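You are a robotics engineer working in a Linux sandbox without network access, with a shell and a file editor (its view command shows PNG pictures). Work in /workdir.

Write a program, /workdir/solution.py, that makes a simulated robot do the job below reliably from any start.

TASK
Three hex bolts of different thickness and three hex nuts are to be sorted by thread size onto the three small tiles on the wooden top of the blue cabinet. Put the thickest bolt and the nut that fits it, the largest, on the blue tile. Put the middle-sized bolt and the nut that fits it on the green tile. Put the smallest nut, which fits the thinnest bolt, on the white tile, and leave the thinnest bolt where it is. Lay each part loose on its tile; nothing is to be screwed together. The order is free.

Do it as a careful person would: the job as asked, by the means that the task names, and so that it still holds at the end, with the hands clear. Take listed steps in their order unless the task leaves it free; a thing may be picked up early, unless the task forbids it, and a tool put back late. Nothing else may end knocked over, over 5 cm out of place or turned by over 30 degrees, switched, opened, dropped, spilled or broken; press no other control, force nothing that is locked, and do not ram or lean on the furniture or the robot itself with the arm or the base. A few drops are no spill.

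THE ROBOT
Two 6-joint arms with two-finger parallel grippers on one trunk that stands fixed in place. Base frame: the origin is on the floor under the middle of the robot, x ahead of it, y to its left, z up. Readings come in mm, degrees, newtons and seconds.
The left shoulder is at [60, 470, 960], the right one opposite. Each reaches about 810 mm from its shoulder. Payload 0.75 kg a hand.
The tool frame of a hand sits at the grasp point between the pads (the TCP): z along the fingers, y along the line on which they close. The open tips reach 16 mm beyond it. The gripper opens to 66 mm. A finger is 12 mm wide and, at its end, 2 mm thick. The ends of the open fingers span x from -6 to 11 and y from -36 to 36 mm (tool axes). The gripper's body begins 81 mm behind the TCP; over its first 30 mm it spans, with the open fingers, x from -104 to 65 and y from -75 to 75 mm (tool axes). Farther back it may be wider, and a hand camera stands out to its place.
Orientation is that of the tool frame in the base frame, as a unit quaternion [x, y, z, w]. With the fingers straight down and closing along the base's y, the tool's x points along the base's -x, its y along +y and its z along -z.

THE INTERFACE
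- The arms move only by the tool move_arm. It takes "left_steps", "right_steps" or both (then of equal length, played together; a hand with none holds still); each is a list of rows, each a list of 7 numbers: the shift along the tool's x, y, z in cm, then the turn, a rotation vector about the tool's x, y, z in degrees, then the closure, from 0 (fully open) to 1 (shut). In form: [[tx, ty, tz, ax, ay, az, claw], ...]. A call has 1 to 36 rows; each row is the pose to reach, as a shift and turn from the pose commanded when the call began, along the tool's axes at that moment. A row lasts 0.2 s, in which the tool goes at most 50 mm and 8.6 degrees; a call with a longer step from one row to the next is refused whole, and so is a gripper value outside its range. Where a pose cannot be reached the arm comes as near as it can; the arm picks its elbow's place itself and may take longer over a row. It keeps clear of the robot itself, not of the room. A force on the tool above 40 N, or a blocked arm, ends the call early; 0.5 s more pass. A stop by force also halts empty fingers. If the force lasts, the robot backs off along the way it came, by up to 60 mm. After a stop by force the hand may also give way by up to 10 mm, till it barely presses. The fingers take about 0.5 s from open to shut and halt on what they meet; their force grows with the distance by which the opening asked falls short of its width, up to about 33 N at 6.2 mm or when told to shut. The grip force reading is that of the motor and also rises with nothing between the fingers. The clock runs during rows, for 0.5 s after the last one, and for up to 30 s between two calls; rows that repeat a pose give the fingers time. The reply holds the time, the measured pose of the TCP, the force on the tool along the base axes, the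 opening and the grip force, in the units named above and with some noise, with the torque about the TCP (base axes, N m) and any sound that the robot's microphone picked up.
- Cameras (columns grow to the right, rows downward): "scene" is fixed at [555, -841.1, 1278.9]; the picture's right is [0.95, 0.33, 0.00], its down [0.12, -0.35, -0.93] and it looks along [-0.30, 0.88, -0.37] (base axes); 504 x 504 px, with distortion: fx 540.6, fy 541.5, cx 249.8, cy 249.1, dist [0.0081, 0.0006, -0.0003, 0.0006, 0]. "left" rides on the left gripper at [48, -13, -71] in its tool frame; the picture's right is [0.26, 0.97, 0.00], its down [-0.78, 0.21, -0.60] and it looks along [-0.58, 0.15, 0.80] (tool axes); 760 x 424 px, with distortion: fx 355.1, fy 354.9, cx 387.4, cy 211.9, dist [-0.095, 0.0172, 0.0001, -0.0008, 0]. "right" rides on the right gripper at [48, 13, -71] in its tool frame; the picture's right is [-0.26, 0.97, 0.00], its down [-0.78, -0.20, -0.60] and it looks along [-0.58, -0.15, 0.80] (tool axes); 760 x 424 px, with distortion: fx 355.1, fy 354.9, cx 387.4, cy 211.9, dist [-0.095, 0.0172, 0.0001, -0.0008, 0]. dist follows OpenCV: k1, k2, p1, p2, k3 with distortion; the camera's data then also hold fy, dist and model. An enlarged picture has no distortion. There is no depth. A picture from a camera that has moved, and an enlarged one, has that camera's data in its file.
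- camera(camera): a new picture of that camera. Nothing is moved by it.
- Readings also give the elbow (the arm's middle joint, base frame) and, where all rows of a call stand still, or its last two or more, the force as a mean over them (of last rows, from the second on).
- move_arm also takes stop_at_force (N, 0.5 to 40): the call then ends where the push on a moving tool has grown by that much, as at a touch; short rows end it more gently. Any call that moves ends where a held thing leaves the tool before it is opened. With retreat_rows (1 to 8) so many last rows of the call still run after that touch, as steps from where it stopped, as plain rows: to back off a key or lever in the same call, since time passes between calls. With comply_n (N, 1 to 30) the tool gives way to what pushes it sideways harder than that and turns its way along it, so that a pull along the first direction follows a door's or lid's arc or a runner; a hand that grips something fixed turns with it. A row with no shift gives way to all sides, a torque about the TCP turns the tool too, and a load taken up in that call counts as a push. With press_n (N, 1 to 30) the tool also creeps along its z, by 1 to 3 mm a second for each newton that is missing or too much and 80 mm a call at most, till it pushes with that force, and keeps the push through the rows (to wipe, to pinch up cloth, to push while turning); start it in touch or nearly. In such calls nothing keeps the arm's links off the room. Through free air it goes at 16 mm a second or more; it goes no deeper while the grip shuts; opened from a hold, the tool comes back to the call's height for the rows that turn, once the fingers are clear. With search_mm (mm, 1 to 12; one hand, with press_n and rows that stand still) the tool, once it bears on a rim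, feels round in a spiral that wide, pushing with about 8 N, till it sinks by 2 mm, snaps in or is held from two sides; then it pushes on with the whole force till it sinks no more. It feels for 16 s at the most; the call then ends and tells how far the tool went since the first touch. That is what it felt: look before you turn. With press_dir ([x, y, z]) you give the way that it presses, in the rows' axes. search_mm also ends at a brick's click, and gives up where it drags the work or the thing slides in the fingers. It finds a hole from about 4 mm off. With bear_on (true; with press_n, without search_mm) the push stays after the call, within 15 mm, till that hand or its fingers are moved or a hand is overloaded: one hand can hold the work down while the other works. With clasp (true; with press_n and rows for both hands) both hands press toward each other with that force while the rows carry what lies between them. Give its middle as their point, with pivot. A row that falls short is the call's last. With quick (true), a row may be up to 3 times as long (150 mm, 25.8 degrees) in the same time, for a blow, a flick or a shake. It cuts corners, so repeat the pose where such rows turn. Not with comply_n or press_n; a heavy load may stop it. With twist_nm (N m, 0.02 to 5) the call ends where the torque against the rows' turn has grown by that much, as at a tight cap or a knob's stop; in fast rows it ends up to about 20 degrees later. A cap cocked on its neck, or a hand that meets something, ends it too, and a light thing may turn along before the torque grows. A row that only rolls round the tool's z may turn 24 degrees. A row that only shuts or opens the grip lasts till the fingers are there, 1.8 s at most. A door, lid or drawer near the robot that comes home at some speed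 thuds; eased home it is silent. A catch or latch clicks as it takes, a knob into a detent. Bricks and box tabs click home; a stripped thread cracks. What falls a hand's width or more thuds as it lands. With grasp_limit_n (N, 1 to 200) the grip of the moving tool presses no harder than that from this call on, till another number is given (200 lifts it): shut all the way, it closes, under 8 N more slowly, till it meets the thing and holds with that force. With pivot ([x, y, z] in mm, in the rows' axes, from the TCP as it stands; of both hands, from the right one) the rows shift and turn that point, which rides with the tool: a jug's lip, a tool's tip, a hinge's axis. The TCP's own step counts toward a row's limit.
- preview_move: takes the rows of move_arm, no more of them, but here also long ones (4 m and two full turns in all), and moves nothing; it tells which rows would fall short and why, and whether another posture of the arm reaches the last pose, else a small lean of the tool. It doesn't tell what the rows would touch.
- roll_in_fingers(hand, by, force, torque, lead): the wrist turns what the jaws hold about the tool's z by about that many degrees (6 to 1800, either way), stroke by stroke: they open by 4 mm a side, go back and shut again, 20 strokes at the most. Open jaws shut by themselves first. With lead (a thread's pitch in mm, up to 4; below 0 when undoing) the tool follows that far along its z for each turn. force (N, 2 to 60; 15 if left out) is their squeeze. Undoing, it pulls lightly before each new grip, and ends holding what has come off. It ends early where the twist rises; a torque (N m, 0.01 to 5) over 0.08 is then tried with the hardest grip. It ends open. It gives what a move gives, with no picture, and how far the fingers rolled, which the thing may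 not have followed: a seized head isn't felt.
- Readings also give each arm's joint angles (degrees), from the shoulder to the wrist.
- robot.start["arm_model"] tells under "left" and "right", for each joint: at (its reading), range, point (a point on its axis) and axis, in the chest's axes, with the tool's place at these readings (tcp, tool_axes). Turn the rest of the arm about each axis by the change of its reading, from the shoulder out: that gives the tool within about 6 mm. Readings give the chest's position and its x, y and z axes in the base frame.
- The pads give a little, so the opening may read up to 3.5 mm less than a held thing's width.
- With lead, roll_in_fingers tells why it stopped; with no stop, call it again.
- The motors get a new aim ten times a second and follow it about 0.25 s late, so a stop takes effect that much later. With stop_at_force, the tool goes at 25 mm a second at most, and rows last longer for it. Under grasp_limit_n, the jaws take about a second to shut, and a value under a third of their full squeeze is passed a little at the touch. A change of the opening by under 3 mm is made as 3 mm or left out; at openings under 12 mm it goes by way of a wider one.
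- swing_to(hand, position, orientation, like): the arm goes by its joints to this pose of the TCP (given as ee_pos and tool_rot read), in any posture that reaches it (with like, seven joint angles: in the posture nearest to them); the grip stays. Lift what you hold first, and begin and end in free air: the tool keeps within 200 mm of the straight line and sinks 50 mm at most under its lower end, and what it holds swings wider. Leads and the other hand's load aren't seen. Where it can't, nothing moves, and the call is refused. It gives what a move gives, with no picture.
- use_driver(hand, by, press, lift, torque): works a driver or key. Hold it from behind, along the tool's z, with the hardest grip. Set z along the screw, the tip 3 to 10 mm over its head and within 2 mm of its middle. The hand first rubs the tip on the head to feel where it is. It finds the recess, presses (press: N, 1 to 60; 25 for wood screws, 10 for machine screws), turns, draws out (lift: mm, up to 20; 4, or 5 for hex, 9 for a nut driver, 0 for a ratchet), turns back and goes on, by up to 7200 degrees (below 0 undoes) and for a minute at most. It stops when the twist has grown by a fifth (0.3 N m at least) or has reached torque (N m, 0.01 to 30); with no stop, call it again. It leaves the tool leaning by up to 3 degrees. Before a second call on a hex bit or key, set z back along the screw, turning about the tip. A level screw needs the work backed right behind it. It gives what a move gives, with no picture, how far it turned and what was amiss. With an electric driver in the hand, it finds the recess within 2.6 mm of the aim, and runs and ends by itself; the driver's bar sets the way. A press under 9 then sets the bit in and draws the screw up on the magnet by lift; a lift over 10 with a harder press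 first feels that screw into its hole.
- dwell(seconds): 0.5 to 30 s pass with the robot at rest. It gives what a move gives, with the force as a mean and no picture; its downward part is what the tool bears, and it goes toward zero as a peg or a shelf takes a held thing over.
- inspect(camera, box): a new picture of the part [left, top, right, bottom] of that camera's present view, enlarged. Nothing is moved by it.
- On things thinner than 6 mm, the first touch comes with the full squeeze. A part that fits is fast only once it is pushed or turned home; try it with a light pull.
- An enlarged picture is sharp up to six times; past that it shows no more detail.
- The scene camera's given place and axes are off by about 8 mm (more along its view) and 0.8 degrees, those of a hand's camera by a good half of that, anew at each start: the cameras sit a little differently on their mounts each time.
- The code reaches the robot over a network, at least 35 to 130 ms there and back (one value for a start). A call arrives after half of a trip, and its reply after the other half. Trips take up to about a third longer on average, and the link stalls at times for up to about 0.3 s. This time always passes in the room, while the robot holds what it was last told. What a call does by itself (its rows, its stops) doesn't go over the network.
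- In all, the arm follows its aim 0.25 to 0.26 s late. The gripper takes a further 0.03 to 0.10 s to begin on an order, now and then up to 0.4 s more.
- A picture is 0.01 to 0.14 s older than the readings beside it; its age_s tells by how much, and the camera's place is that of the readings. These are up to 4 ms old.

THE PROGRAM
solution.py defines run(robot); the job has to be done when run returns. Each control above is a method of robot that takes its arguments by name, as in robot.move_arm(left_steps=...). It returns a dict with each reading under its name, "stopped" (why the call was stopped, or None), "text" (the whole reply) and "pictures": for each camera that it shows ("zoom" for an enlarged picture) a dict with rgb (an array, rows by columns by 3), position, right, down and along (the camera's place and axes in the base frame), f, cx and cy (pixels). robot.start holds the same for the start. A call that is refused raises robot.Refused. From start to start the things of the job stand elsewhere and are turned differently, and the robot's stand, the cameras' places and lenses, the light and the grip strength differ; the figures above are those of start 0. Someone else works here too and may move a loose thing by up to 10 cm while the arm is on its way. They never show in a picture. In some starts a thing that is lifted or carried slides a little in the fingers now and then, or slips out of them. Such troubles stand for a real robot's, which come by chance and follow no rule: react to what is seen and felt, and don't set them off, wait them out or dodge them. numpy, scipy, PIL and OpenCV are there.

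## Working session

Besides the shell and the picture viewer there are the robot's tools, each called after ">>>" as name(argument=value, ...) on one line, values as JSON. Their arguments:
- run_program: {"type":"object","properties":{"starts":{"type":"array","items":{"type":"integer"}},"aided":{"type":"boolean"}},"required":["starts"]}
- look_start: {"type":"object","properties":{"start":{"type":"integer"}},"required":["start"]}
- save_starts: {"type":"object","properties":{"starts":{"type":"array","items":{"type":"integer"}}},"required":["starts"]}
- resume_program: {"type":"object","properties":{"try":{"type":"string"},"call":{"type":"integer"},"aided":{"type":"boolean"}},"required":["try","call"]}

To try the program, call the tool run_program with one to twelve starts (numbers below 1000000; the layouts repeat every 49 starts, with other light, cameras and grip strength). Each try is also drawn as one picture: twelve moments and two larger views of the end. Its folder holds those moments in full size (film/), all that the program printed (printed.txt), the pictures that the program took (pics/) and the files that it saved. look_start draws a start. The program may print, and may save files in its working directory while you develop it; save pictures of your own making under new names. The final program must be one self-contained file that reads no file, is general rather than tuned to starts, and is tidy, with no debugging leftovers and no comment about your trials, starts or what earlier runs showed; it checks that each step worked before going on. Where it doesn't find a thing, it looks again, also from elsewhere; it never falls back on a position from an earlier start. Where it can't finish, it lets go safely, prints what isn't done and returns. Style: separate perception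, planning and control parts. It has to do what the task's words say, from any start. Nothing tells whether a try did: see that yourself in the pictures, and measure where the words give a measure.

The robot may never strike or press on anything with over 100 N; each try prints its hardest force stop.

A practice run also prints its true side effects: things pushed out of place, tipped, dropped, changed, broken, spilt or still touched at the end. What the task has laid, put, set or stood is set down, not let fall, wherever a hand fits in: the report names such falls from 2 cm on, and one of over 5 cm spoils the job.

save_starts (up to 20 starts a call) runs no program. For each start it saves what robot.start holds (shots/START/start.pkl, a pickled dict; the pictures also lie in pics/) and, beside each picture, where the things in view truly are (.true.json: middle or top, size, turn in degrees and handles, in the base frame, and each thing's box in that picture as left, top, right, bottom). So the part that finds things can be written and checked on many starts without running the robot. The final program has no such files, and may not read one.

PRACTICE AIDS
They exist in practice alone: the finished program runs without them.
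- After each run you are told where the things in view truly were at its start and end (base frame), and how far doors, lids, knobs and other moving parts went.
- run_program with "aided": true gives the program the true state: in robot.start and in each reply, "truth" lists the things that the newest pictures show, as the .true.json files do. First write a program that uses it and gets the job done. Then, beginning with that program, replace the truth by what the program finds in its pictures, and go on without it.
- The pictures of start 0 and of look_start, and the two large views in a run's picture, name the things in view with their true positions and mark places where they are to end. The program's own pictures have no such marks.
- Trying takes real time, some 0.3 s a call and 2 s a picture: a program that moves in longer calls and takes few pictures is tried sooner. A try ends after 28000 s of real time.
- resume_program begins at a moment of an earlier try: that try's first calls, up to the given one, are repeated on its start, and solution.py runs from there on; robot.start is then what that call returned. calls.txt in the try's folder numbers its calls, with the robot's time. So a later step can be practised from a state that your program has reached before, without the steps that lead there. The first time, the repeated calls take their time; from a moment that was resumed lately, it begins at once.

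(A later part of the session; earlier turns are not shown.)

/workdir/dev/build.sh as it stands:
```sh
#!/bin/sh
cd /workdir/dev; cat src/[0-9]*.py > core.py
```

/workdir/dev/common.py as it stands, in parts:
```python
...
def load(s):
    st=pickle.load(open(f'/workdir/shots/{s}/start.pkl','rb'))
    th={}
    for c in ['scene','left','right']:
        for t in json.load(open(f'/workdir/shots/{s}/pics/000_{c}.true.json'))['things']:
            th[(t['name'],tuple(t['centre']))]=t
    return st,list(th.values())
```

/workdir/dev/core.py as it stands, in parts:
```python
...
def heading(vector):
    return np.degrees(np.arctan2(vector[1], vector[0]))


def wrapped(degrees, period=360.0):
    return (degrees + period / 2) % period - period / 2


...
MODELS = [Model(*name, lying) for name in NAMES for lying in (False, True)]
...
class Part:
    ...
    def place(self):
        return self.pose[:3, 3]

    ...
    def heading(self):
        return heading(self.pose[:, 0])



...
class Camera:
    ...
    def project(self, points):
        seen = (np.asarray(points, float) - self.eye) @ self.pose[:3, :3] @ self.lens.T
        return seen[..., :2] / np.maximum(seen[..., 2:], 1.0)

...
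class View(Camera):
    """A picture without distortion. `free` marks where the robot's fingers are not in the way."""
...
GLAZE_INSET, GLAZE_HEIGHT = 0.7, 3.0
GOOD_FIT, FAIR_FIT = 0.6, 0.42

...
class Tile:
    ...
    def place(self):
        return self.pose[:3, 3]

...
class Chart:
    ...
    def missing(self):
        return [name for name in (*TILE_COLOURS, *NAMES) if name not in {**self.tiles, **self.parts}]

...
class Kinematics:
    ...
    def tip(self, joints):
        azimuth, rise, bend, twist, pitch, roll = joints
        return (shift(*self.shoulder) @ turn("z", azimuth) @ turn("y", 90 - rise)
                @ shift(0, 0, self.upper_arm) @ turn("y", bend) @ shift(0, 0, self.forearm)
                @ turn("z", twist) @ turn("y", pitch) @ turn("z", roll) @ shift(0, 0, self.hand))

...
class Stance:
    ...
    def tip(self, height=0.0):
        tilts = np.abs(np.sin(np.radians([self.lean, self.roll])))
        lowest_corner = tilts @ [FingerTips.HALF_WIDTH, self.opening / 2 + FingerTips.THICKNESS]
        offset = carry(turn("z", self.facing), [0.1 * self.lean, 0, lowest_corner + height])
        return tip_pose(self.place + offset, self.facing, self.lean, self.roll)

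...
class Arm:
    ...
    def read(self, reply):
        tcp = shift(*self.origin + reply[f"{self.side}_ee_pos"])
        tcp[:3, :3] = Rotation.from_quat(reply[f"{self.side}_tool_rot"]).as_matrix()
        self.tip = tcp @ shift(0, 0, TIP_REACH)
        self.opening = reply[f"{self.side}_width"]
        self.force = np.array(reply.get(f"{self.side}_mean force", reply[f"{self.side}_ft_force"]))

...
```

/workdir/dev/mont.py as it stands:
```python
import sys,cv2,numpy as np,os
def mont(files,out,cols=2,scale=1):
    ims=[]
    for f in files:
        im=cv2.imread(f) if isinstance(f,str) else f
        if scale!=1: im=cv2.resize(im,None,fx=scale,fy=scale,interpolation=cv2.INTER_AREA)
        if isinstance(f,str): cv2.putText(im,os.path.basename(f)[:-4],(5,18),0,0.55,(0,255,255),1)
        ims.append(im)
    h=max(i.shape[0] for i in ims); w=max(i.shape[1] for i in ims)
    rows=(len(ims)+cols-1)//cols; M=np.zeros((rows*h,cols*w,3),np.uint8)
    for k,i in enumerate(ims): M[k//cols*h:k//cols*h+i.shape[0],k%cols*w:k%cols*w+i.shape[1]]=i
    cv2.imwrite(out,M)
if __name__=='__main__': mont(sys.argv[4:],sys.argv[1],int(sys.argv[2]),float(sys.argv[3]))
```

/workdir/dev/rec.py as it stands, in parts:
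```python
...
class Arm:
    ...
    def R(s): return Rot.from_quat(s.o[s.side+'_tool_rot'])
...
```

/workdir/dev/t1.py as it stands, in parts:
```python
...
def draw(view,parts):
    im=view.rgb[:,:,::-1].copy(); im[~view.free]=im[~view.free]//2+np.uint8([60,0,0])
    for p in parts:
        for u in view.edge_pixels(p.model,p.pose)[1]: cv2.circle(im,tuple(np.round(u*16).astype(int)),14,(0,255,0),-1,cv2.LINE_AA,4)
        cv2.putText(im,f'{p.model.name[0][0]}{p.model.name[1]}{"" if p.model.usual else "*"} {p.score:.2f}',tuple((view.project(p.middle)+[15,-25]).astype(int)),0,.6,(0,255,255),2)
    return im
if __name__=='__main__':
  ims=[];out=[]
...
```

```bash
        turned = wrapped(seen.heading - part.heading, part.model.symmetry)
        return (replace(part, pose=nudged(part.pose, spin=turned * UP)),
                replace(stance, facing=stance.facing + turned))

    def straddle(self, part, stance):
        """Sets the open tips down on both sides of the part."""
        arm = self.arm
        for slack in (1.0, 1.3, 1.7):
            arm.touch_down(stance.tip(), above=5, below=12)
            part, stance = self.home_in(part, stance, [part.model], reach=8, rise=3)
            along, across, height = carry(turn("z", -stance.facing), (arm.tip - stance.tip())[:3, 3])
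            if abs(along) < 2.5 * slack and abs(across) < 3.5 * slack and height < 2.2 * slack:
                return stance
            arm.move(nudged(arm.tip, 12 * UP), pace=12)
        raise Setback("the fingers do not come down around it")

    def check_hold(self, part):
        if not -self.PAD_GIVE - 0.5 < self.arm.opening - part.model.grip_width < 1.5:
            raise Setback(f"the fingers hold something {self.arm.opening:.1f} mm wide")

    def deliver(self, transfer, height):
        """Carries the part at `height` over its source, and sets it down."""
        arm, stance, tile = self.arm, transfer.drop, transfer.tile
        self.carry_to(stance, height)
        self.check_hold(transfer.part)
        for _ in range(3 if tile else 0):
            seen = sight_tile(self.eye.look(), tile)
            if seen is None:
                raise Setback(f"the {tile.colour} tile is not where it was")
            place = carry(seen.pose @ np.linalg.inv(tile.pose), stance.place)
            correction, stance, tile = flat_distance(place, stance.place), replace(stance, place=place), seen
            if correction < 8:
                break
            arm.move(stance.tip(CARRY_HEIGHT - TILE_HEIGHT), pace=12)
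        self.set_down(stance)

    def carry_to(self, stance, height):
        arm = self.arm
        level = min(stance.place[2], self.source.place[2])
        lifted = nudged(arm.tip, shortfall(arm.tip[2, 3], level + height) * UP)
        arm.move(lifted, pace=12)
        rise = level - stance.place[2]
        arm.move(stance.tip(rise + height), stance.tip(rise + CARRY_HEIGHT - 3), pace=20)

    def set_down(self, stance):
        self.arm.touch_down(stance.tip(), above=10, below=20)
        self.arm.grip(stance.opening)
        self.source = None

    def withdraw(self):
        """Puts back what is still in the fingers, lets go and parks the arm."""
        arm = self.arm
        if self.source and arm.opening > 1:
            with suppress(Setback):
                self.carry_to(self.source, CARRY_HEIGHT)
                self.set_down(self.source)
        self.source = None
        for _ in range(3):
            with suppress(Setback):
                if arm.closure == 1:
                    arm.grip(arm.opening + 14)
                clear = nudged(arm.tip, 25 * UP)
                arm.move(clear, pace=12, free_air=False)
                arm.move(overhead(arm.kinematics, clear @ shift(0, 0, -110)),
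                         plan_parking(arm.kinematics, arm.side, self.scene.camera()), pace=40)
                break
        arm.fix_aim()


# =============================================================================
# Control: the job
# =============================================================================

class Sorter:
    """Charts the top afresh before each part, so that every step is checked by the next look."""

    ATTEMPTS, SEARCHES = 7, 2

    def __init__(self, robot):
        self.scene = Eye(robot, "scene")
        self.hands = {side: Hand(robot, side, self.scene) for side in SIDES}
        self.centre, self.hints, self.failed_picks = None, [], []
        self.attempts, self.vain_searches = Counter(), Counter()

    def sort(self):
        """Does the job as far as it can be done, and returns what is left of it."""
        for hand in sorted(self.hands.values(), key=lambda hand: -abs(hand.arm.tip[1, 3])):
            hand.withdraw()
        while True:
            chart = self.survey()
            left = [(name, colour) for name, colour in JOB if not chart.lies_on(name, colour)]
            doable = [(name, colour) for name, colour in left if name in chart.parts
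                      and colour in chart.tiles and self.attempts[name] < self.ATTEMPTS]
            if doable:
                self.attempt(chart, *min(doable, key=lambda step: self.attempts[step[0]]))
            elif not left or not self.worth_searching(chart):
                return left

    def worth_searching(self, chart):
        return [name for name in chart.missing() if self.vain_searches[name] < self.SEARCHES]

    def survey(self):
        """Charts the top with the scene camera, and looks with the hands for what that misses."""
        chart, busy = Chart(self.centre, self.hints), None
        chart.take_in(self.scene)
        for place in plan_lookouts(chart, chart.missing()):
            if not self.worth_searching(chart):
                break
            hand = self.hands["left" if place[1] > 0 else "right"]
            if busy not in (None, hand):
                busy.withdraw()
            busy = hand
            with suppress(Setback):
                hand.arm.move(plan_vantage(hand.arm.kinematics, chart, place), opening=FULL_OPENING)
                chart.take_in(hand.eye)
        if busy:
            busy.withdraw()
        self.vain_searches.update(chart.missing())
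        self.centre = chart.centre
        return chart

    def attempt(self, chart, name, colour):
        self.attempts[name] += 1
        part, hand = chart.parts[name], None
        planners = {side: Planner(side, hand.arm.kinematics, chart, part) for side, hand in self.hands.items()}
        try:
            transfer = plan_transfer(planners.values(), chart.tiles[colour], self.failed_picks)
            hand = self.hands[transfer.side]
            hand.pick_up(part, transfer.pick)
            for other in self.hands.values():
                other.arm.relocate(hand.arm.origin)
            hand.deliver(transfer, planners[transfer.side].carry_height(transfer))
            self.hints.append(Hint(name, transfer.drop.place, 0.1))
        except Setback as setback:
            print(f"M{name[1]} {name[0]}: {setback}; looking again.")
            if hand:
                self.failed_picks.append(transfer.pick)
            if isinstance(setback, NotThere):
                self.hints.append(Hint(name, part.place, -0.1))
        if hand:
            hand.withdraw()


def run(robot):
    for (kind, size), colour in Sorter(robot).sort():
        print(f"Not done: the M{size} {kind} is not seen on the {colour} tile.")
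EOF
./build.sh; python3 -c "import core"; wc -l core.py
cat > t6.py <<'EOF'
from t1 import *
from common import load
V,D=pickle.load(open('fing.pkl','rb'))
class R: pass
for s in range(20):
    r=R(); r.start,th=load(s); out=''
    for side in SIDES:
        a=Arm(r,side); e=HandEye(r,a); t0=time.time()
        e.calibrate(View(e.first_picture,a.tip@e.stated_mount))
        g=plan_parking(a.kinematics,side,Camera(r.start['pictures']['scene']))
        out+=f' | {e.mount_fit:.2f} {(e.mount@np.linalg.inv(e.stated_mount))[:3,3]} {D[(s,side)][:3]} {a.tip[:3,3].astype(int)} park {-SIDES[side]*a.kinematics.azimuth(g[:3,3]):.0f}'
    print(s,out)
print(time.time()-t0)
EOF
python3 t6.py
```

```text
1420 core.py
0  | 0.98 [-1.2  2.6 -6.3] [-2.6  1.5 -6.5] [  289     6  1037] park -30 | 0.85 [-4.0 -1.5  1.6] [-1.7 -1.5 -0.2] [ 303 -288 1119] park -30
1  | 0.99 [ 1.5  2.1  0.4] [ 1.6  0.9  0.1] [  304   181  1057] park -30 | 0.99 [ 0.1 -1.5 -0.8] [ 0.4 -0.9 -0.6] [ 285  -47 1055] park -30
2  | 0.99 [ 0.4 -1.5  0.3] [ 0.6 -0.2  0.0] [  275    91  1056] park -30 | 0.99 [-1.0 -2.9  3.7] [-0.6 -1.9  3.5] [ 313 -166 1093] park -30
3  | 0.99 [-2.6  3.8 -4.7] [ 1.6 43.6 -9.7] [  269   108  1097] park -30 | 0.99 [-6.6 -0.8  1.3] [-4.2 -1.8  2.7] [ 276  -85 1056] park -30
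4  | 0.69 [-3.0 -1.3  3.0] [-1.8 -0.2  3.1] [  298   190  1100] park -30 | 0.99 [  2.4   0.2 -12.3] [  2.2   0.4 -11.3] [ 267 -113 1056] park -30
5  | 0.98 [-0.8  0.7 -1.5] [-0.7  0.6 -1.5] [  270   104  1078] park -30 | 0.83 [-3.3 -4.3 -2.1] [-2.0 -1.6 -1.4] [ 297 -192 1078] park -30
6  | 0.99 [-9.0  4.4  3.9] [-4.7  3.4  4.7] [  323   144  1041] park -30 | 0.99 [-3.8 -1.1  2.0] [-2.3 -1.2  2.5] [ 272 -100 1081] park -30
7  | 0.92 [-10.5   0.4   2.2] [-0.7  0.9 13.3] [  236   345  1170] park -30 | 0.97 [-5.3  1.2  2.1] [-3.4  0.1  3.1] [ 396 -470 1021] park -30
8  | 0.98 [ 1.8 -0.7 -8.3] [ 1.8 -0.8 -8.4] [  375   463  1112] park -30 | 0.95 [-6.3  2.3 -0.3] [-3.3 -0.5  2.9] [ 396 -469 1020] park -30
9  | 0.99 [-8.5  3.3  3.4] [-5.7  1.9  4.7] [  286    43  1061] park -30 | 0.84 [-9.5 -3.1  3.1] [-3.6 -3.0  0.8] [ 347 -233 1039] park -30
10  | 0.99 [-4.5  1.5 -0.9] [-3.2  1.1  0.0] [  272   101  1091] park -30 | 0.99 [ 0.8 -0.6  0.8] [ 1.2 -0.3  0.3] [ 313 -163 1056] park -30
11  | 0.98 [ 0.2  5.1  2.8] [-0.6  1.6  3.3] [  295   194  1124] park -30 | 0.99 [-5.6 -0.5  3.4] [-15.5  -0.7   1.8] [ 283  -60 1055] park -30
12  | 1.00 [-5.4  2.1  0.7] [-3.0  1.4  1.8] [  325   137  1041] park -30 | 0.99 [-5.5 -1.5  0.9] [-3.8 -1.3  1.5] [ 312 -168 1099] park -30
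13  | 0.66 [-3.9  1.9  1.2] [-1.7  0.2  0.8] [  295   195  1110] park -30 | 0.99 [  7.8  -0.4 -12.1] [ 4.6  0.4 -9.3] [ 285  -49 1055] park -30
14  | 0.96 [-0.9 -0.7 -1.0] [ 0.4 -0.5 -1.1] [  273    97  1041] park 65 | 0.93 [-0.7 -0.8 -3.6] [-0.1 -0.4 -3.6] [ 327 -133 1041] park 65
15  | 0.98 [-0.4 -3.9 -1.7] [-0.0 -1.5 -2.2] [  283    61  1037] park -30 | 0.92 [-4.5  1.2  0.6] [-3.1  0.4  0.5] [ 362 -208 1039] park -30
16  | 0.90 [ 1.8  0.8  3.0] [ 0.3  0.6  2.8] [  368   413  1082] park 65 | 0.97 [-2.3 -3.2  1.0] [-1.0 -2.8  1.5] [ 395 -470 1020] park -30
17  | 0.99 [ 1.5 -3.7 -4.6] [ 1.4 -1.9 -4.7] [  281    70  1039] park -30 | 0.48 [-6.0  0.9  0.3] [-1.8  0.0 -6.6] [ 281 -215 1115] park -30
18  | 0.67 [-4.8  5.0 -3.0] [-0.2  1.9 -7.1] [  263   123  1056] park -30 | 0.98 [-3.0  0.4 -0.9] [-3.5  0.1 -2.0] [ 276  -88 1095] park -30
19  | 0.99 [-5.7  0.2  1.6] [-3.8  0.7  2.7] [  339   292  1057] park -30 | 0.99 [-3.6 -3.7 -3.0] [-1.7 -1.9 -2.4] [ 289  -17 1054] park -30
0.18393731117248535
```

```bash
cd /workdir/dev; df -h . | tail -1; cat > wrap.py <<'EOF'


# ---------------------------------------------------------------- dev logging
import pickle as _pk, time as _tm, traceback as _tb
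np.set_printoptions(suppress=True,precision=1,linewidth=200,floatmode='fixed')
_T=[];_R=[];_S={'t':0,'n':0,'truth':{}}
def _log(*a): _T.append(f"{_S['n']:3d} {_S['t']:6.1f} "+' '.join(str(x) for x in a))
def _nm(m): return m.name[0][0]+str(m.name[1])+'*'*(not m.usual)
def _pv(v): return dict(png=cv2.imencode('.png',v.rgb)[1],lens=v.lens,pose=v.pose.copy(),free=np.packbits(v.free))
def _pp(p): return (MODELS.index(p.model),p.pose,p.score)
class _Rec:
    def __init__(s,robot): s.r=robot; s.start=robot.start; s.Refused=robot.Refused; s.see(s.start)
    def see(s,o):
        _S['t']=o.get('t',_S['t'])
        for t in o.get('truth',[]):
            if 'hex' in t['name']:
                old=_S['truth'].get(t['name'])
                if old and np.linalg.norm(np.subtract(old['centre'],t['centre']))>2.5: _log('   TRUTH',t['name'],old['centre'],'->',t['centre'],t.get('yaw'))
                _S['truth'][t['name']]=t
    def __getattr__(s,n):
        f=getattr(s.r,n)
        def g(**k):
            try: o=f(**k)
            except s.Refused as e: _log('REFUSED',n,e); raise
            _S['n']+=1; s.see(o)
            if o.get('stopped'): _log('STOPPED',o['stopped'],'|',o['text'][:300].replace('\n',' / '))
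            elif n=='move_arm':
                ex=[l for l in o['text'].split('\n') if l and not l.startswith(('t:','left_','right_','chest','truth'))]
                if ex and ex!=_S.get('ex'): _log('   text',' / '.join(ex)[:300])
                _S['ex']=ex
            return o
        return g
def _wrap(owner,name,after,before=None):
    f=owner[name] if isinstance(owner,dict) else getattr(owner,name)
    def g(*a,**k):
        if before: before(*a,**k)
        r=f(*a,**k); after(r,*a,**k); return r
    if isinstance(owner,dict): owner[name]=g
    else: setattr(owner,name,g)
_G=globals()
def _a(r,v,e,ms,reach,rise):
    _log('sight',len(_R),_nm(e.model),'->',_nm(r.model),f'{r.score:.2f}','d',r.place-e.place,'yaw %.0f'%wrapped(r.heading-e.heading,e.model.symmetry),'tilt',np.degrees(r.pose[:2,2]))
    _R.append(dict(kind='part',view=_pv(v),exp=_pp(e),models=[MODELS.index(m) for m in ms],reach=reach,rise=rise,res=[_pp(r)]))
_wrap(_G,'sight_part',_a)
def _a(r,v,e):
    _log('tile',len(_R),e.colour,None if r is None else (r.place-e.place,round(wrapped(heading(r.pose[:,0])-heading(e.pose[:,0])))))
    _R.append(dict(kind='tile',view=_pv(v),colour=e.colour,exp=e.pose,tiles={} if r is None else {r.colour:r.pose}))
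_wrap(_G,'sight_tile',_a)
_wrap(_G,'sight_fingers',lambda r,v,tip,o:_log('fingers %.2f'%r[1],(np.linalg.inv(tip)@r[0])[:3,3]))
def _b(c,*a): _S['k']=len(c.things)
def _a(r,c,v,t,*more):
    _log('  zoom',len(_R),t.round(),[[(_nm(p.model),round(float(p.score),2)) for p in f[:2]] for f in c.things[_S['k']:]])
    _R.append(dict(kind='zoom',view=_pv(v),target=t,centre=c.centre,tiles={k:t.pose for k,t in c.tiles.items()},res=[_pp(f[0]) for f in c.things[_S['k']:]]))
_wrap(Chart,'add_things',_a,_b)
def _a(r,c,v):
    _log('full',len(_R),'level %.0f'%c.level,{k:t.place[:2].round() for k,t in c.tiles.items()})
    _R.append(dict(kind='full',view=_pv(v),centre=c.centre,tiles={k:t.pose for k,t in c.tiles.items()},truth=dict(_S['truth'])))
_wrap(Chart,'add_tiles',_a)
_wrap(Sorter,'survey',lambda c,s:_log('CHART',' '.join(f'{_nm(p.model)}:{p.score:.2f}{p.place.round().astype(int)}' for p in sorted(c.parts.values(),key=lambda p:p.model.name)),'missing',c.missing()))
def _st(s): return f'{s.place.round()} facing {wrapped(s.facing):.0f} lean {s.lean} roll {s.roll} open {s.opening:.0f} cost {s.cost:.1f}'
_wrap(_G,'plan_transfer',lambda t,*a:_log('PLAN',_nm(t.part.model),t.side,'| pick',_st(t.pick),'| drop',_st(t.drop),t.tile and t.tile.colour,'total %.1f'%t.cost))
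_wrap(Arm,'move',lambda r,a,*g,**k:_log('      mv',a.side[0],g[-1][:3,3],'err',a.tip[:3,3]-g[-1][:3,3],'F',a.force,'w',a.opening))
_wrap(Arm,'grip',lambda r,a,o:_log('grip',round(o,1),'w',a.opening,'tip',a.tip[:3,3],'F',a.force))
_wrap(Arm,'touch_down',lambda r,a,g,**k:_log('touch',a.tip[:3,3]-g[:3,3],'origin',a.origin))
def print(*a,_p=print): _log('PRINT',*a); _p(*a)
_run=run
def run(robot):
    t0=_tm.process_time()
    try: _run(_Rec(robot))
    except BaseException: _log(_tb.format_exc()); raise
    finally:
        _log('END cpu %.0f'%(_tm.process_time()-t0))
        open('trace.txt','w').write('\n'.join(_T)+'\n'); _pk.dump(_R,open('rec.pkl','wb'))
EOF
cat > dev.sh <<'EOF'
#!/bin/sh
cd /workdir/dev; ./build.sh; cat core.py wrap.py > ../solution.py; cd ..; python3 -B -c "import solution"
EOF
chmod +x dev.sh; ./dev.sh
cat > show.py <<'EOF'
from t1 import *
import glob
def view_of(d):
    K=d['lens']; v=View(dict(rgb=cv2.imdecode(d['png'],1),f=K[0,0],fy=K[1,1],cx=K[0,2],cy=K[1,2]),d['pose'])
    v.free=np.unpackbits(d['free'])[:v.free.size].reshape(v.free.shape)>0; return v
def part_of(p): return Part(MODELS[p[0]],p[1],p[2])
def recs(run): return pickle.load(open(f'/workdir/runs/{run}/rec.pkl','rb'))
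def pic(r,label='',parts=None,tiles=None,v=None):
    v=v or view_of(r['view']); free=v.free; v.free=free|True
    im=draw(v,[part_of(p) for p in r.get('res',[])] if parts is None else parts); v.free=free
    cv2.drawContours(im,cv2.findContours((~free).astype(np.uint8),cv2.RETR_LIST,cv2.CHAIN_APPROX_NONE)[0],-1,(255,120,0),1)
    for k,p in (r.get('tiles',{}) if tiles is None else tiles).items(): cv2.polylines(im,[np.clip(v.project(Tile(k,p).corners),-1e4,1e4).round().astype(np.int32)],True,(255,0,255),1)
    cv2.putText(im,label,(5,20),0,.7,(255,255,255),2); return im
if __name__=='__main__':
    cols,sc=int(sys.argv[1]),float(sys.argv[2]); ims=[]
    for a in sys.argv[3:]:
        if 'start' in a: R=recs(a); run=a
        elif a.isdigit(): ims.append(pic(R[int(a)],run[9:]+':'+a))
        else: ims+=[pic(r,run[9:]+':'+str(i)) for i,r in enumerate(R) if r['kind']==a]
    mont(ims,'v/m.png',cols,sc)
EOF
```

```text
/dev/vda        252G  1.8G   80G   3% /
```

>>> run_program(starts=[4], aided=true)

```text
start 4: the program ran to its end; ended at 584 s after 500 calls; force stops 0; side effects: none; picture: runs/005_start4/film.png
truly, at the start (base frame, mm): size ten hex bolt middle [259.0, 175.0, 896.0], turned -125.0 degrees; wall tile middle [378.0, 237.0, 892.0], turned 64.0 degrees; size ten hex nut middle [330.0, 132.0, 892.0], turned 172.0 degrees; size eight hex bolt middle [318.0, -29.0, 894.0], turned 46.0 degrees; wall tile middle [447.0, -146.0, 892.0], turned 147.0 degrees; size eight hex nut middle [340.0, -172.0, 891.0], turned 151.0 degrees; size six hex nut middle [255.0, 29.0, 891.0], turned 142.0 degrees; wall tile middle [442.0, 31.0, 892.0], turned -160.0 degrees; tiling case right catch middle [297.0, 412.0, 986.0], turned to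 0.0 degrees (shut 0.0, open 100.0); size six hex bolt middle [428.0, 25.0, 901.0], turned 110.0 degrees; spray bottle middle [608.0, 251.0, 1023.0], turned -90.0 degrees; top blue drawer middle [448.0, -27.0, 741.0], slid to 0.0 (shut 0.0, open 425.0); tiling case lid middle [436.0, 555.0, 1007.0], turned to -0.0 degrees (shut 0.0, open 100.0); tiling case middle [414.0, 548.0, 933.0], turned -86.0 degrees
truly, at the end (base frame, mm): size ten hex bolt middle [364.0, 217.0, 904.0], turned -104.0 degrees; wall tile middle [375.0, 238.0, 892.0], turned 63.0 degrees; size ten hex nut middle [325.0, 127.0, 892.0], turned 171.0 degrees; size eight hex bolt middle [454.0, -151.0, 902.0], turned -23.0 degrees; wall tile middle [448.0, -146.0, 892.0], turned 147.0 degrees; size eight hex nut middle [413.0, -123.0, 899.0], turned 151.0 degrees; size six hex nut middle [469.0, 39.0, 899.0], turned 163.0 degrees; wall tile middle [441.0, 30.0, 892.0], turned -160.0 degrees; tiling case right catch middle [297.0, 412.0, 986.0], turned to 0.0 degrees (shut 0.0, open 100.0); tiling case lid middle [436.0, 555.0, 1007.0], turned to -0.0 degrees (shut 0.0, open 100.0); tiling case middle [414.0, 548.0, 933.0], turned -86.0 degrees
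truly, parts that move: tiling case right catch turns from 0 (shut) to 100 (open) degrees: 0 at the start, 0 to 0 on the way, 0 at the end; top blue drawer slides from 0 (shut) to 425 (open) mm: 0 at the start, 0 to 0 on the way, 0 at the end; tiling case lid turns from 0 (shut) to 100 (open) degrees: -0 at the start, -0 to -0 on the way, -0 at the end; middle blue drawer slides from 0 (shut) to 425 (open) mm: 0 at the start, 0 to 0 on the way, 0 at the end
M10 nut: the fingers hold something 17.5 mm wide; looking again.
M10 nut: the fingers hold something 17.5 mm wide; looking again.
M10 nut: the fingers hold something 17.5 mm wide; looking again.
M10 nut: the fingers hold something 17.5 mm wide; looking again.
M10 nut: the fingers hold something 17.5 mm wide; looking again.
M10 nut: the fingers hold something 17.5 mm wide; looking again.
M10 nut: the fingers hold something 17.5 mm wide; looking again.
Not done: the M10 nut is not seen on the blue tile.
```

```bash
cd /workdir/dev; head -130 ../runs/005_start4/trace.txt | cut -c1-230; grep -E "grip|END" ../runs/005_start4/trace.txt | cut -c1-100
```

```text
  1    1.6    text left joints allow a turn about the tool's z of: [220.0, -120.0]
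  1    1.6       mv l [ 298.7  190.9 1125.6] err [-0.9  1.6  7.8] F [ -9.5  11.2 -11.9] w 66.1
  2    4.8    text left joints allow a turn about the tool's z of: [170.0, -170.0]
  2    4.8       mv l [ 242.1  575.1 1095.0] err [-1.1  0.1  3.3] F [-6.9 -4.1 -6.8] w 66.1
  4    7.3    text right joints allow a turn about the tool's z of: [110.0, -230.0]
  4    7.3       mv r [ 267.0 -113.2 1081.8] err [-0.3 -0.7  7.4] F [ -8.1 -14.8 -11.5] w 66.1
  5   10.9    text right joints allow a turn about the tool's z of: [170.0, -170.0]
  5   10.9       mv r [ 242.1 -574.9 1095.0] err [-1.5 -0.4 -0.1] F [-8.1  4.9 -9.4] w 66.1
 10   11.8 full 0 level 891 {'white': array([441.0,  16.0]), 'blue': array([380.0, 219.0]), 'green': array([ 446.0, -160.0])}
 11   11.8   zoom 1 [430.0  14.0 903.0] [[('b6', 0.65), ('b8', 0.33)]]
 12   11.8   zoom 2 [ 692.0 -262.0  895.0] []
 13   11.8   zoom 3 [ 340.0 -184.0  895.0] [[('n8', 0.72), ('b8*', 0.31)]]
 14   11.8   zoom 4 [321.0 -42.0 895.0] [[('b8', 0.55), ('b6', 0.54)]]
 15   11.8   zoom 5 [333.0 117.0 895.0] [[('n10', 0.87), ('b10*', 0.43)]]
 16   11.8   zoom 6 [257.0  16.0 895.0] [[('n6', 0.98), ('b6*', 0.62)], [('n10*', 0.46), ('n6*', 0.45)]]
 17   11.8   zoom 7 [ 244.0 -330.0  895.0] []
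 18   11.8   zoom 8 [263.0 161.0 895.0] [[('b10', 0.75), ('b8', 0.27)]]
 19   11.8   zoom 9 [ 348.0 -342.0  895.0] []
 20   11.8   zoom 10 [600.0 302.0 895.0] []
 21   11.8   zoom 11 [596.0 326.0 895.0] []
 22   11.8   zoom 12 [620.0 176.0 895.0] []
 23   11.8   zoom 13 [241.0 -75.0 895.0] []
 24   11.8   zoom 14 [290.0 453.0 895.0] []
 25   11.8   zoom 15 [245.0 117.0 895.0] []
 26   11.8   zoom 16 [257.0 446.0 895.0] []
 27   11.8   zoom 17 [240.0 -26.0 895.0] []
 28   11.8   zoom 18 [312.0 324.0 895.0] []
 29   11.8   zoom 19 [ 241.0 -124.0  895.0] []
 29   11.8 CHART b6:0.65[428  12 899] b8:0.55[323 -44 891] b10:0.75[263 158 891] n6:0.98[258  15 891] n8:0.72[ 340 -185  891] n10:0.87[333 116 891] missing []
 29   11.8 PLAN b10 left | pick [263.0 158.0 891.0] facing -126 lean 0 roll 0 open 30 cost 0.6 | drop [370.0 199.0 899.0] facing -101 lean 0 roll 0 open 24 cost 0.6 blue total 1.2
 30   32.9    text left joints allow a turn about the tool's z of: [100.0, -250.0]
 30   32.9       mv l [286.3 190.8 985.5] err [ 0.1 -1.5  1.0] F [ 0.9 -0.4  6.0] w 66.1
 31   32.9 fingers 0.64 [ 5.7  2.7 -9.1]
 32   32.9 sight 20 b10 -> b10 0.69 d [-12.5  10.4   2.8] yaw 3 tilt [3.0 3.0]
 33   35.9    text left joints allow a turn about the tool's z of: [100.0, -240.0]
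 33   35.9       mv l [268.4 166.7 930.5] err [1.1 2.0 0.6] F [ 0.9 -0.3  6.3] w 42.0
 34   35.9 sight 21 b10 -> b10 0.72 d [ 0.8  0.3 -6.7] yaw 0 tilt [2.8 2.8]
 35   38.0    text left joints allow a turn about the tool's z of: [110.0, -240.0]
 35   38.0       mv l [263.0 158.2 906.5] err [-0.4  0.3 -0.5] F [0.7 0.1 5.9] w 30.1
 36   38.0 sight 22 b10 -> b10 0.66 d [1.6 2.7 1.2] yaw 1 tilt [1.9 1.6]
 37   39.8       mv l [263.0 158.2 895.5] err [ 0.1 -0.5 -0.3] F [ 0.7 -2.0  5.9] w 30.1
 38   41.0       mv l [263.0 158.2 893.5] err [ 0.4  0.3 -0.1] F [ 0.4 -2.3  5.8] w 30.1
 39   42.3       mv l [263.0 158.2 891.5] err [0.2 0.0 0.4] F [-5.2 11.1  2.2] w 30.4
 40   43.5       mv l [263.0 158.2 889.5] err [ 0.7 -0.2  2.3] F [ 1.1 -2.9 16.7] w 31.1
 41   44.8       mv l [263.6 158.0 891.9] err [-0.0 -0.0 -0.0] F [-0.9 -0.1 12.3] w 30.8
 41   44.8 touch [ 0.6 -0.2  1.3] origin [ 10.2 -13.5   2.8]
 42   44.8 sight 23 b10 -> b10 0.56 d [ 1.0 -0.2 -0.3] yaw -1 tilt [2.6 2.2]
 43   46.8 grip 0 w 8.8 tip [261.5 159.1 892.2] F [-2.2  2.7  8.7]
 44   48.6    TRUTH size ten hex bolt [258.0, 176.0, 896.0] -> [260.0, 175.0, 932.0] -125.0
 44   48.6       mv l [261.5 159.1 928.5] err [ 1.1 -0.4 -0.8] F [ 0.8 -0.7 -9.1] w 8.8
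 45   51.0    TRUTH size ten hex bolt [260.0, 175.0, 932.0] -> [363.0, 218.0, 927.0] -104.0
 45   51.0    text left joints allow a turn about the tool's z of: [110.0, -230.0]
 45   51.0       mv l [369.9 199.5 925.5] err [-1.2 -0.1 -2.8] F [-3.6  2.2  2.6] w 8.8
 46   51.0 tile 24 blue (array([0.0, 0.0, 0.0]), 4)
 47   52.7    TRUTH size ten hex bolt [363.0, 218.0, 927.0] -> [365.0, 216.0, 914.0] -104.0
 47   52.7       mv l [371.3 198.8 908.5] err [-0.6 -0.7  1.4] F [ 0.7 -1.6  5.8] w 8.8
 48   53.9       mv l [371.3 198.8 906.5] err [-0.2 -0.7  1.5] F [ 0.8 -1.8  5.9] w 8.8
 49   55.1       mv l [371.3 198.8 904.5] err [ 0.3 -0.8  2.2] F [ 0.9 -1.4  6.0] w 8.8
 50   56.3       mv l [371.3 198.8 902.5] err [-0.1 -0.8  1.6] F [ 1.1 -1.4  6.0] w 8.8
 51   57.5    TRUTH size ten hex bolt [366.0, 216.0, 909.0] -> [366.0, 216.0, 906.0] -104.0
 51   57.5       mv l [371.3 198.8 900.5] err [ 0.5 -0.6  1.5] F [ 1.3 -1.9  6.0] w 8.8
 52   58.7       mv l [371.3 198.8 898.5] err [ 0.2 -0.2  1.9] F [-0.1 -1.1  5.2] w 8.8
 53   60.0       mv l [371.3 198.8 896.5] err [ 0.7 -0.4  3.4] F [ 1.8 -2.5 11.8] w 8.8
 54   61.2       mv l [372.0 198.5 899.9] err [0.0 0.0 0.0] F [-0.5 -0.5  6.4] w 8.8
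 54   61.2 touch [ 0.7 -0.4  1.4] origin [  9.2 -13.3   3.1]
 55   62.9 grip 24 w 23.4 tip [372.8 198.9 900.0] F [ 0.9 -0.9  4.5]
 56   64.5       mv l [372.8 198.9 925.0] err [-0.1  0.1 -0.3] F [ 0.8 -0.2 -9.0] w 23.8
 57   70.9    text left joints allow a turn about the tool's z of: [170.0, -170.0]
 57   70.9       mv l [ 251.2  561.8 1098.1] err [-1.1  0.4  1.4] F [-6.3 -3.9 -5.7] w 23.8
 59   71.8 full 25 level 891 {'white': array([441.0,  16.0]), 'blue': array([378.0, 219.0]), 'green': array([ 446.0, -160.0])}
 60   71.8   zoom 26 [368.0 201.0 903.0] [[('b10', 0.58), ('b8', 0.25)]]
 61   71.8   zoom 27 [430.0  14.0 903.0] [[('b6', 0.64), ('b10', 0.27)]]
 62   71.8   zoom 28 [ 692.0 -262.0  895.0] []
 63   71.8   zoom 29 [ 340.0 -184.0  895.0] [[('n8', 0.71), ('b8*', 0.31)]]
 64   71.8   zoom 30 [321.0 -42.0 895.0] [[('b8', 0.57), ('b6', 0.54)]]
 65   71.8   zoom 31 [334.0 117.0 895.0] [[('n10', 0.87), ('b10*', 0.44)]]
 66   71.8   zoom 32 [257.0  15.0 895.0] [[('n6', 0.98), ('b6*', 0.61)], [('n10*', 0.46), ('n6*', 0.45)]]
 67   71.8   zoom 33 [ 244.0 -330.0  895.0] []
 68   71.8   zoom 34 [ 347.0 -342.0  895.0] []
 69   71.8   zoom 35 [600.0 303.0 895.0] []
 70   71.8   zoom 36 [621.0 175.0 895.0] []
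 71   71.8   zoom 37 [596.0 327.0 895.0] []
 72   71.8   zoom 38 [289.0 453.0 895.0] []
 73   71.8   zoom 39 [241.0 -78.0 895.0] []
 74   71.8   zoom 40 [244.0 111.0 895.0] []
 75   71.8   zoom 41 [313.0 324.0 895.0] []
 76   71.8   zoom 42 [240.0 -25.0 895.0] []
 77   71.8   zoom 43 [386.0 322.0 895.0] []
 77   71.8 CHART b6:0.64[428  12 899] b8:0.57[323 -44 891] b10:0.58[367 199 899] n6:0.98[258  15 891] n8:0.71[ 340 -185  891] n10:0.87[333 116 891] missing []
 77   71.8 PLAN n10 left | pick [333.0 116.0 891.0] facing -39 lean -10 roll 0 open 36 cost 0.3 | drop [393.0 248.0 899.0] facing -93 lean -10 roll 0 open 30 cost 1.4 blue total 1.8
 78   90.1    text left joints allow a turn about the tool's z of: [180.0, -160.0]
 78   90.1       mv l [314.2 131.2 991.9] err [-1.3 -0.8 -0.9] F [ 2.2 -2.0  5.5] w 65.5
 79   90.1 fingers 0.96 [ 5.8  2.6 -9.4]
 80   90.1 sight 44 n10 -> n10 0.69 d [ 3.6 -1.4  0.3] yaw 4 tilt [-0.8 -1.2]
 81   92.8    text left joints allow a turn about the tool's z of: [190.0, -160.0]
 81   92.8       mv l [329.5 118.4 932.5] err [ 0.4 -0.1 -0.9] F [ 0.4 -0.8  4.9] w 47.6
 82   92.8 sight 45 n10 -> n10 0.80 d [1.8 0.8 1.0] yaw -1 tilt [-1.0  4.8]
 83   94.7    text left joints allow a turn about the tool's z of: [180.0, -160.0]
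 83   94.7       mv l [331.9 116.7 907.4] err [-0.4  0.2  1.7] F [ 0.9 -1.8  5.6] w 35.3
 84   94.7 sight 46 n10 -> n10 0.72 d [ 0.4  0.4 -0.0] yaw 0 tilt [-0.7  4.8]
 85   96.4       mv l [331.9 116.7 896.4] err [ 0.0 -0.6 -0.4] F [ 1.1 -2.0  5.7] w 35.3
 86   97.6       mv l [331.9 116.7 894.4] err [ 0.0 -0.4 -0.0] F [ 4.2 -5.5  4.2] w 35.3
 87   98.8       mv l [331.9 116.7 892.4] err [ 0.1 -0.3  0.2] F [ 4.7 -6.3  5.9] w 35.3
 88  100.0       mv l [331.9 116.7 890.4] err [ 0.2 -0.3  2.1] F [ 4.1 -5.4 10.5] w 35.3
 89  101.3       mv l [332.1 116.4 892.5] err [0.0 0.1 0.0] F [-4.3  4.9  4.9] w 35.3
 89  101.3 touch [ 0.2 -0.2  1.1] origin [  3.3 -13.0   1.8]
 90  101.3 sight 47 n10 -> n10 0.66 d [0.2 0.9 1.1] yaw 0 tilt [1.7 2.2]
 91  103.2 grip 0 w 17.5 tip [331.8 115.1 891.2] F [ 3.9 -4.8  9.2]
 91  103.2 PRINT M10 nut: the fingers hold something 17.5 mm wide; looking again.
 92  104.9 grip 31.5 w 30.8 tip [334.0 118.1 891.4] F [2.2 0.3 8.5]
 93  106.5       mv l [334.0 118.1 916.4] err [ 0.2 -0.5 -1.0] F [ 1.0  0.2 -8.6] w 31.5
 94  111.2    text left joints allow a turn about the tool's z of: [170.0, -170.0]
 94  111.2       mv l [ 245.2  561.3 1095.7] err [0.2 1.2 2.3] F [-6.8 -3.7 -6.6] w 31.5
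 96  112.0 full 48 level 891 {'white': array([441.0,  16.0]), 'blue': array([378.0, 219.0]), 'green': array([ 446.0, -160.0])}
 97  112.0   zoom 49 [368.0 201.0 903.0] [[('b10', 0.6), ('b8', 0.24)]]
 98  112.0   zoom 50 [430.0  14.0 903.0] [[('b6', 0.63), ('b8', 0.31)]]
 99  112.0   zoom 51 [ 692.0 -262.0  895.0] []
100  112.0   zoom 52 [ 339.0 -184.0  895.0] [[('n8', 0.72), ('b8*', 0.32)]]
101  112.0   zoom 53 [321.0 -42.0 895.0] [[('b8', 0.56), ('b6', 0.53)]]
102  112.0   zoom 54 [333.0 116.0 895.0] [[('n10', 0.85), ('b10*', 0.42)]]
103  112.0   zoom 55 [257.0  15.0 895.0] [[('n6', 0.98), ('b6*', 0.61)], [('n6*', 0.42), ('n8*', 0.42)]]
104  112.0   zoom 56 [ 244.0 -332.0  895.0] []
105  112.0   zoom 57 [ 346.0 -342.0  895.0] []
106  112.0   zoom 58 [600.0 303.0 895.0] []
107  112.0   zoom 59 [620.0 175.0 895.0] []
108  112.0   zoom 60 [596.0 326.0 895.0] []
109  112.0   zoom 61 [241.0 -69.0 895.0] []
110  112.0   zoom 62 [290.0 453.0 895.0] []
111  112.0   zoom 63 [257.0 446.0 895.0] []
112  112.0   zoom 64 [244.0 125.0 895.0] []
 43   46.8 grip 0 w 8.8 tip [261.5 159.1 892.2] F [-2.2  2.7  8.7]
 55   62.9 grip 24 w 23.4 tip [372.8 198.9 900.0] F [ 0.9 -0.9  4.5]
 91  103.2 grip 0 w 17.5 tip [331.8 115.1 891.2] F [ 3.9 -4.8  9.2]
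 92  104.9 grip 31.5 w 30.8 tip [334.0 118.1 891.4] F [2.2 0.3 8.5]
140  158.8 grip 0 w 6.6 tip [325.0 -44.3 893.6] F [-1.6 -2.3  5.2]
149  172.2 grip 22 w 21.7 tip [ 461.7 -175.8  901.9] F [-5.7 -3.8  1.6]
186  213.5 grip 0 w 13.6 tip [ 340.9 -185.3  889.5] F [ 0.0 -0.8  6.9]
199  230.5 grip 26.8 w 26.6 tip [ 411.3 -133.8  897.5] F [4.5 4.8 9.5]
236  273.1 grip 0 w 10.1 tip [250.0   9.9 890.9] F [-2.4 -5.1 10.2]
248  290.4 grip 23.6 w 23.8 tip [477.2  27.8 900.9] F [ 6.4 -4.8  9.2]
283  332.9 grip 0 w 17.5 tip [331.1 114.6 891.3] F [-2.7  2.6  4.8]
284  334.6 grip 31.5 w 31.5 tip [331.5 114.5 891.3] F [-0.1 -0.7  6.0]
322  378.7 grip 0 w 17.5 tip [329.5 113.5 890.5] F [ 1.6 -1.6  8.2]
323  380.3 grip 31.5 w 30.1 tip [329.2 115.0 890.9] F [0.6 0.9 9.5]
360  422.6 grip 0 w 17.5 tip [329.7 111.6 891.5] F [ 1.9 -2.7  9.1]
361  424.2 grip 31.5 w 30.8 tip [332.3 115.4 891.9] F [-0.2  2.9  7.9]
400  470.2 grip 0 w 17.5 tip [330.2 111.4 891.2] F [-0.6 -1.3  6.3]
401  471.8 grip 31.5 w 30.1 tip [329.9 112.9 891.0] F [-0.4 -1.9 10.1]
440  519.1 grip 0 w 17.5 tip [327.4 111.2 891.0] F [-3.2  1.9  6.8]
441  520.5 grip 31.5 w 31.1 tip [330.5 110.9 891.3] F [-1.3  1.4  4.7]
477  561.4 grip 0 w 17.5 tip [326.7 112.0 890.5] F [-1.9  1.6  5.2]
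478  563.1 grip 31.5 w 30.4 tip [326.2 113.7 890.6] F [-2.6  3.6  7.1]
500  569.9 END cpu 168
```

```bash
cd /workdir/dev; python3 show.py 3 .75 005_start4 20 21 22 23 24 44 45 46 47 4 6 26
```

```text
(no output)
```

View /workdir/dev/v/m.png

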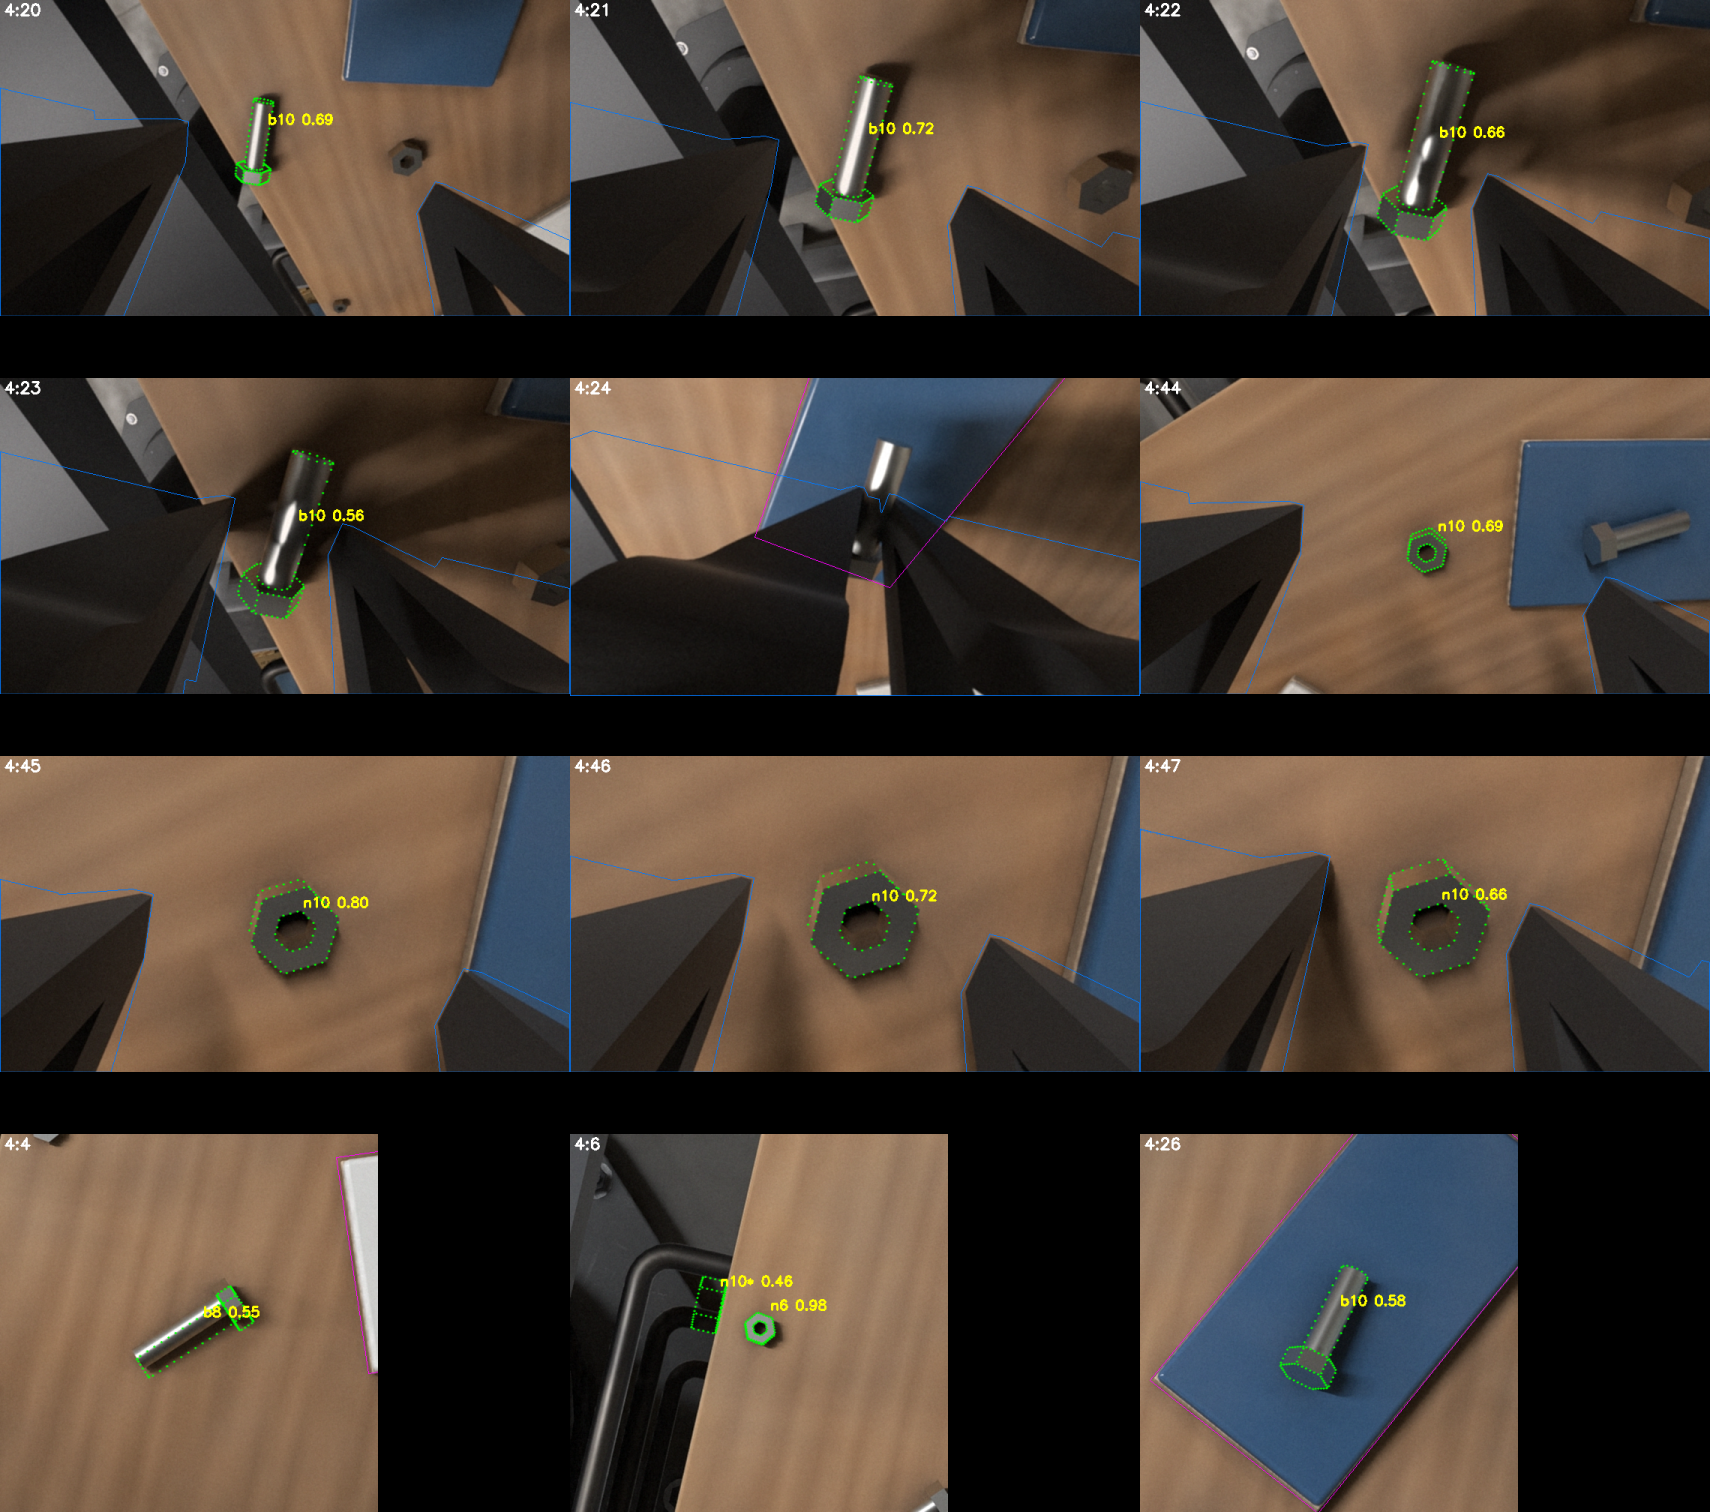

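```bash
cd /workdir/dev; cat > ed.py <<'EOF'
import glob
def sub(a,b):
    hits=[f for f in sorted(glob.glob('/workdir/dev/src/*.py'))+['/workdir/dev/wrap.py'] if a in open(f).read()]
    assert len(hits)==1 and open(hits[0]).read().count(a)==1,(hits,a)
    s=open(hits[0]).read(); open(hits[0],'w').write(s.replace(a,b))
def between(a,z,b):
    hits=[f for f in sorted(glob.glob('/workdir/dev/src/*.py')) if a in open(f).read()]
    assert len(hits)==1,(hits,a)
    s=open(hits[0]).read(); i=s.index(a); j=s.index(z,i) if z else len(s); open(hits[0],'w').write(s[:i]+b+s[j:])
EOF
python3 - <<'EOF'
from ed import *
sub("GOOD_FIT, FAIR_FIT = 0.6, 0.42","GOOD_FIT, FAIR_FIT = 0.5, 0.42")
sub("if not -self.PAD_GIVE - 0.5 < self.arm.opening - part.model.grip_width < 1.5:",
"""width = part.model.grip_width
        if not width - self.PAD_GIVE < self.arm.opening < width / np.cos(np.pi / 6) + 0.5:""")
sub("l.startswith(('t:','left_','right_','chest','truth'))","l.startswith(('t:','left','right','chest','truth'))")
EOF
./dev.sh
```

```text
(no output)
```

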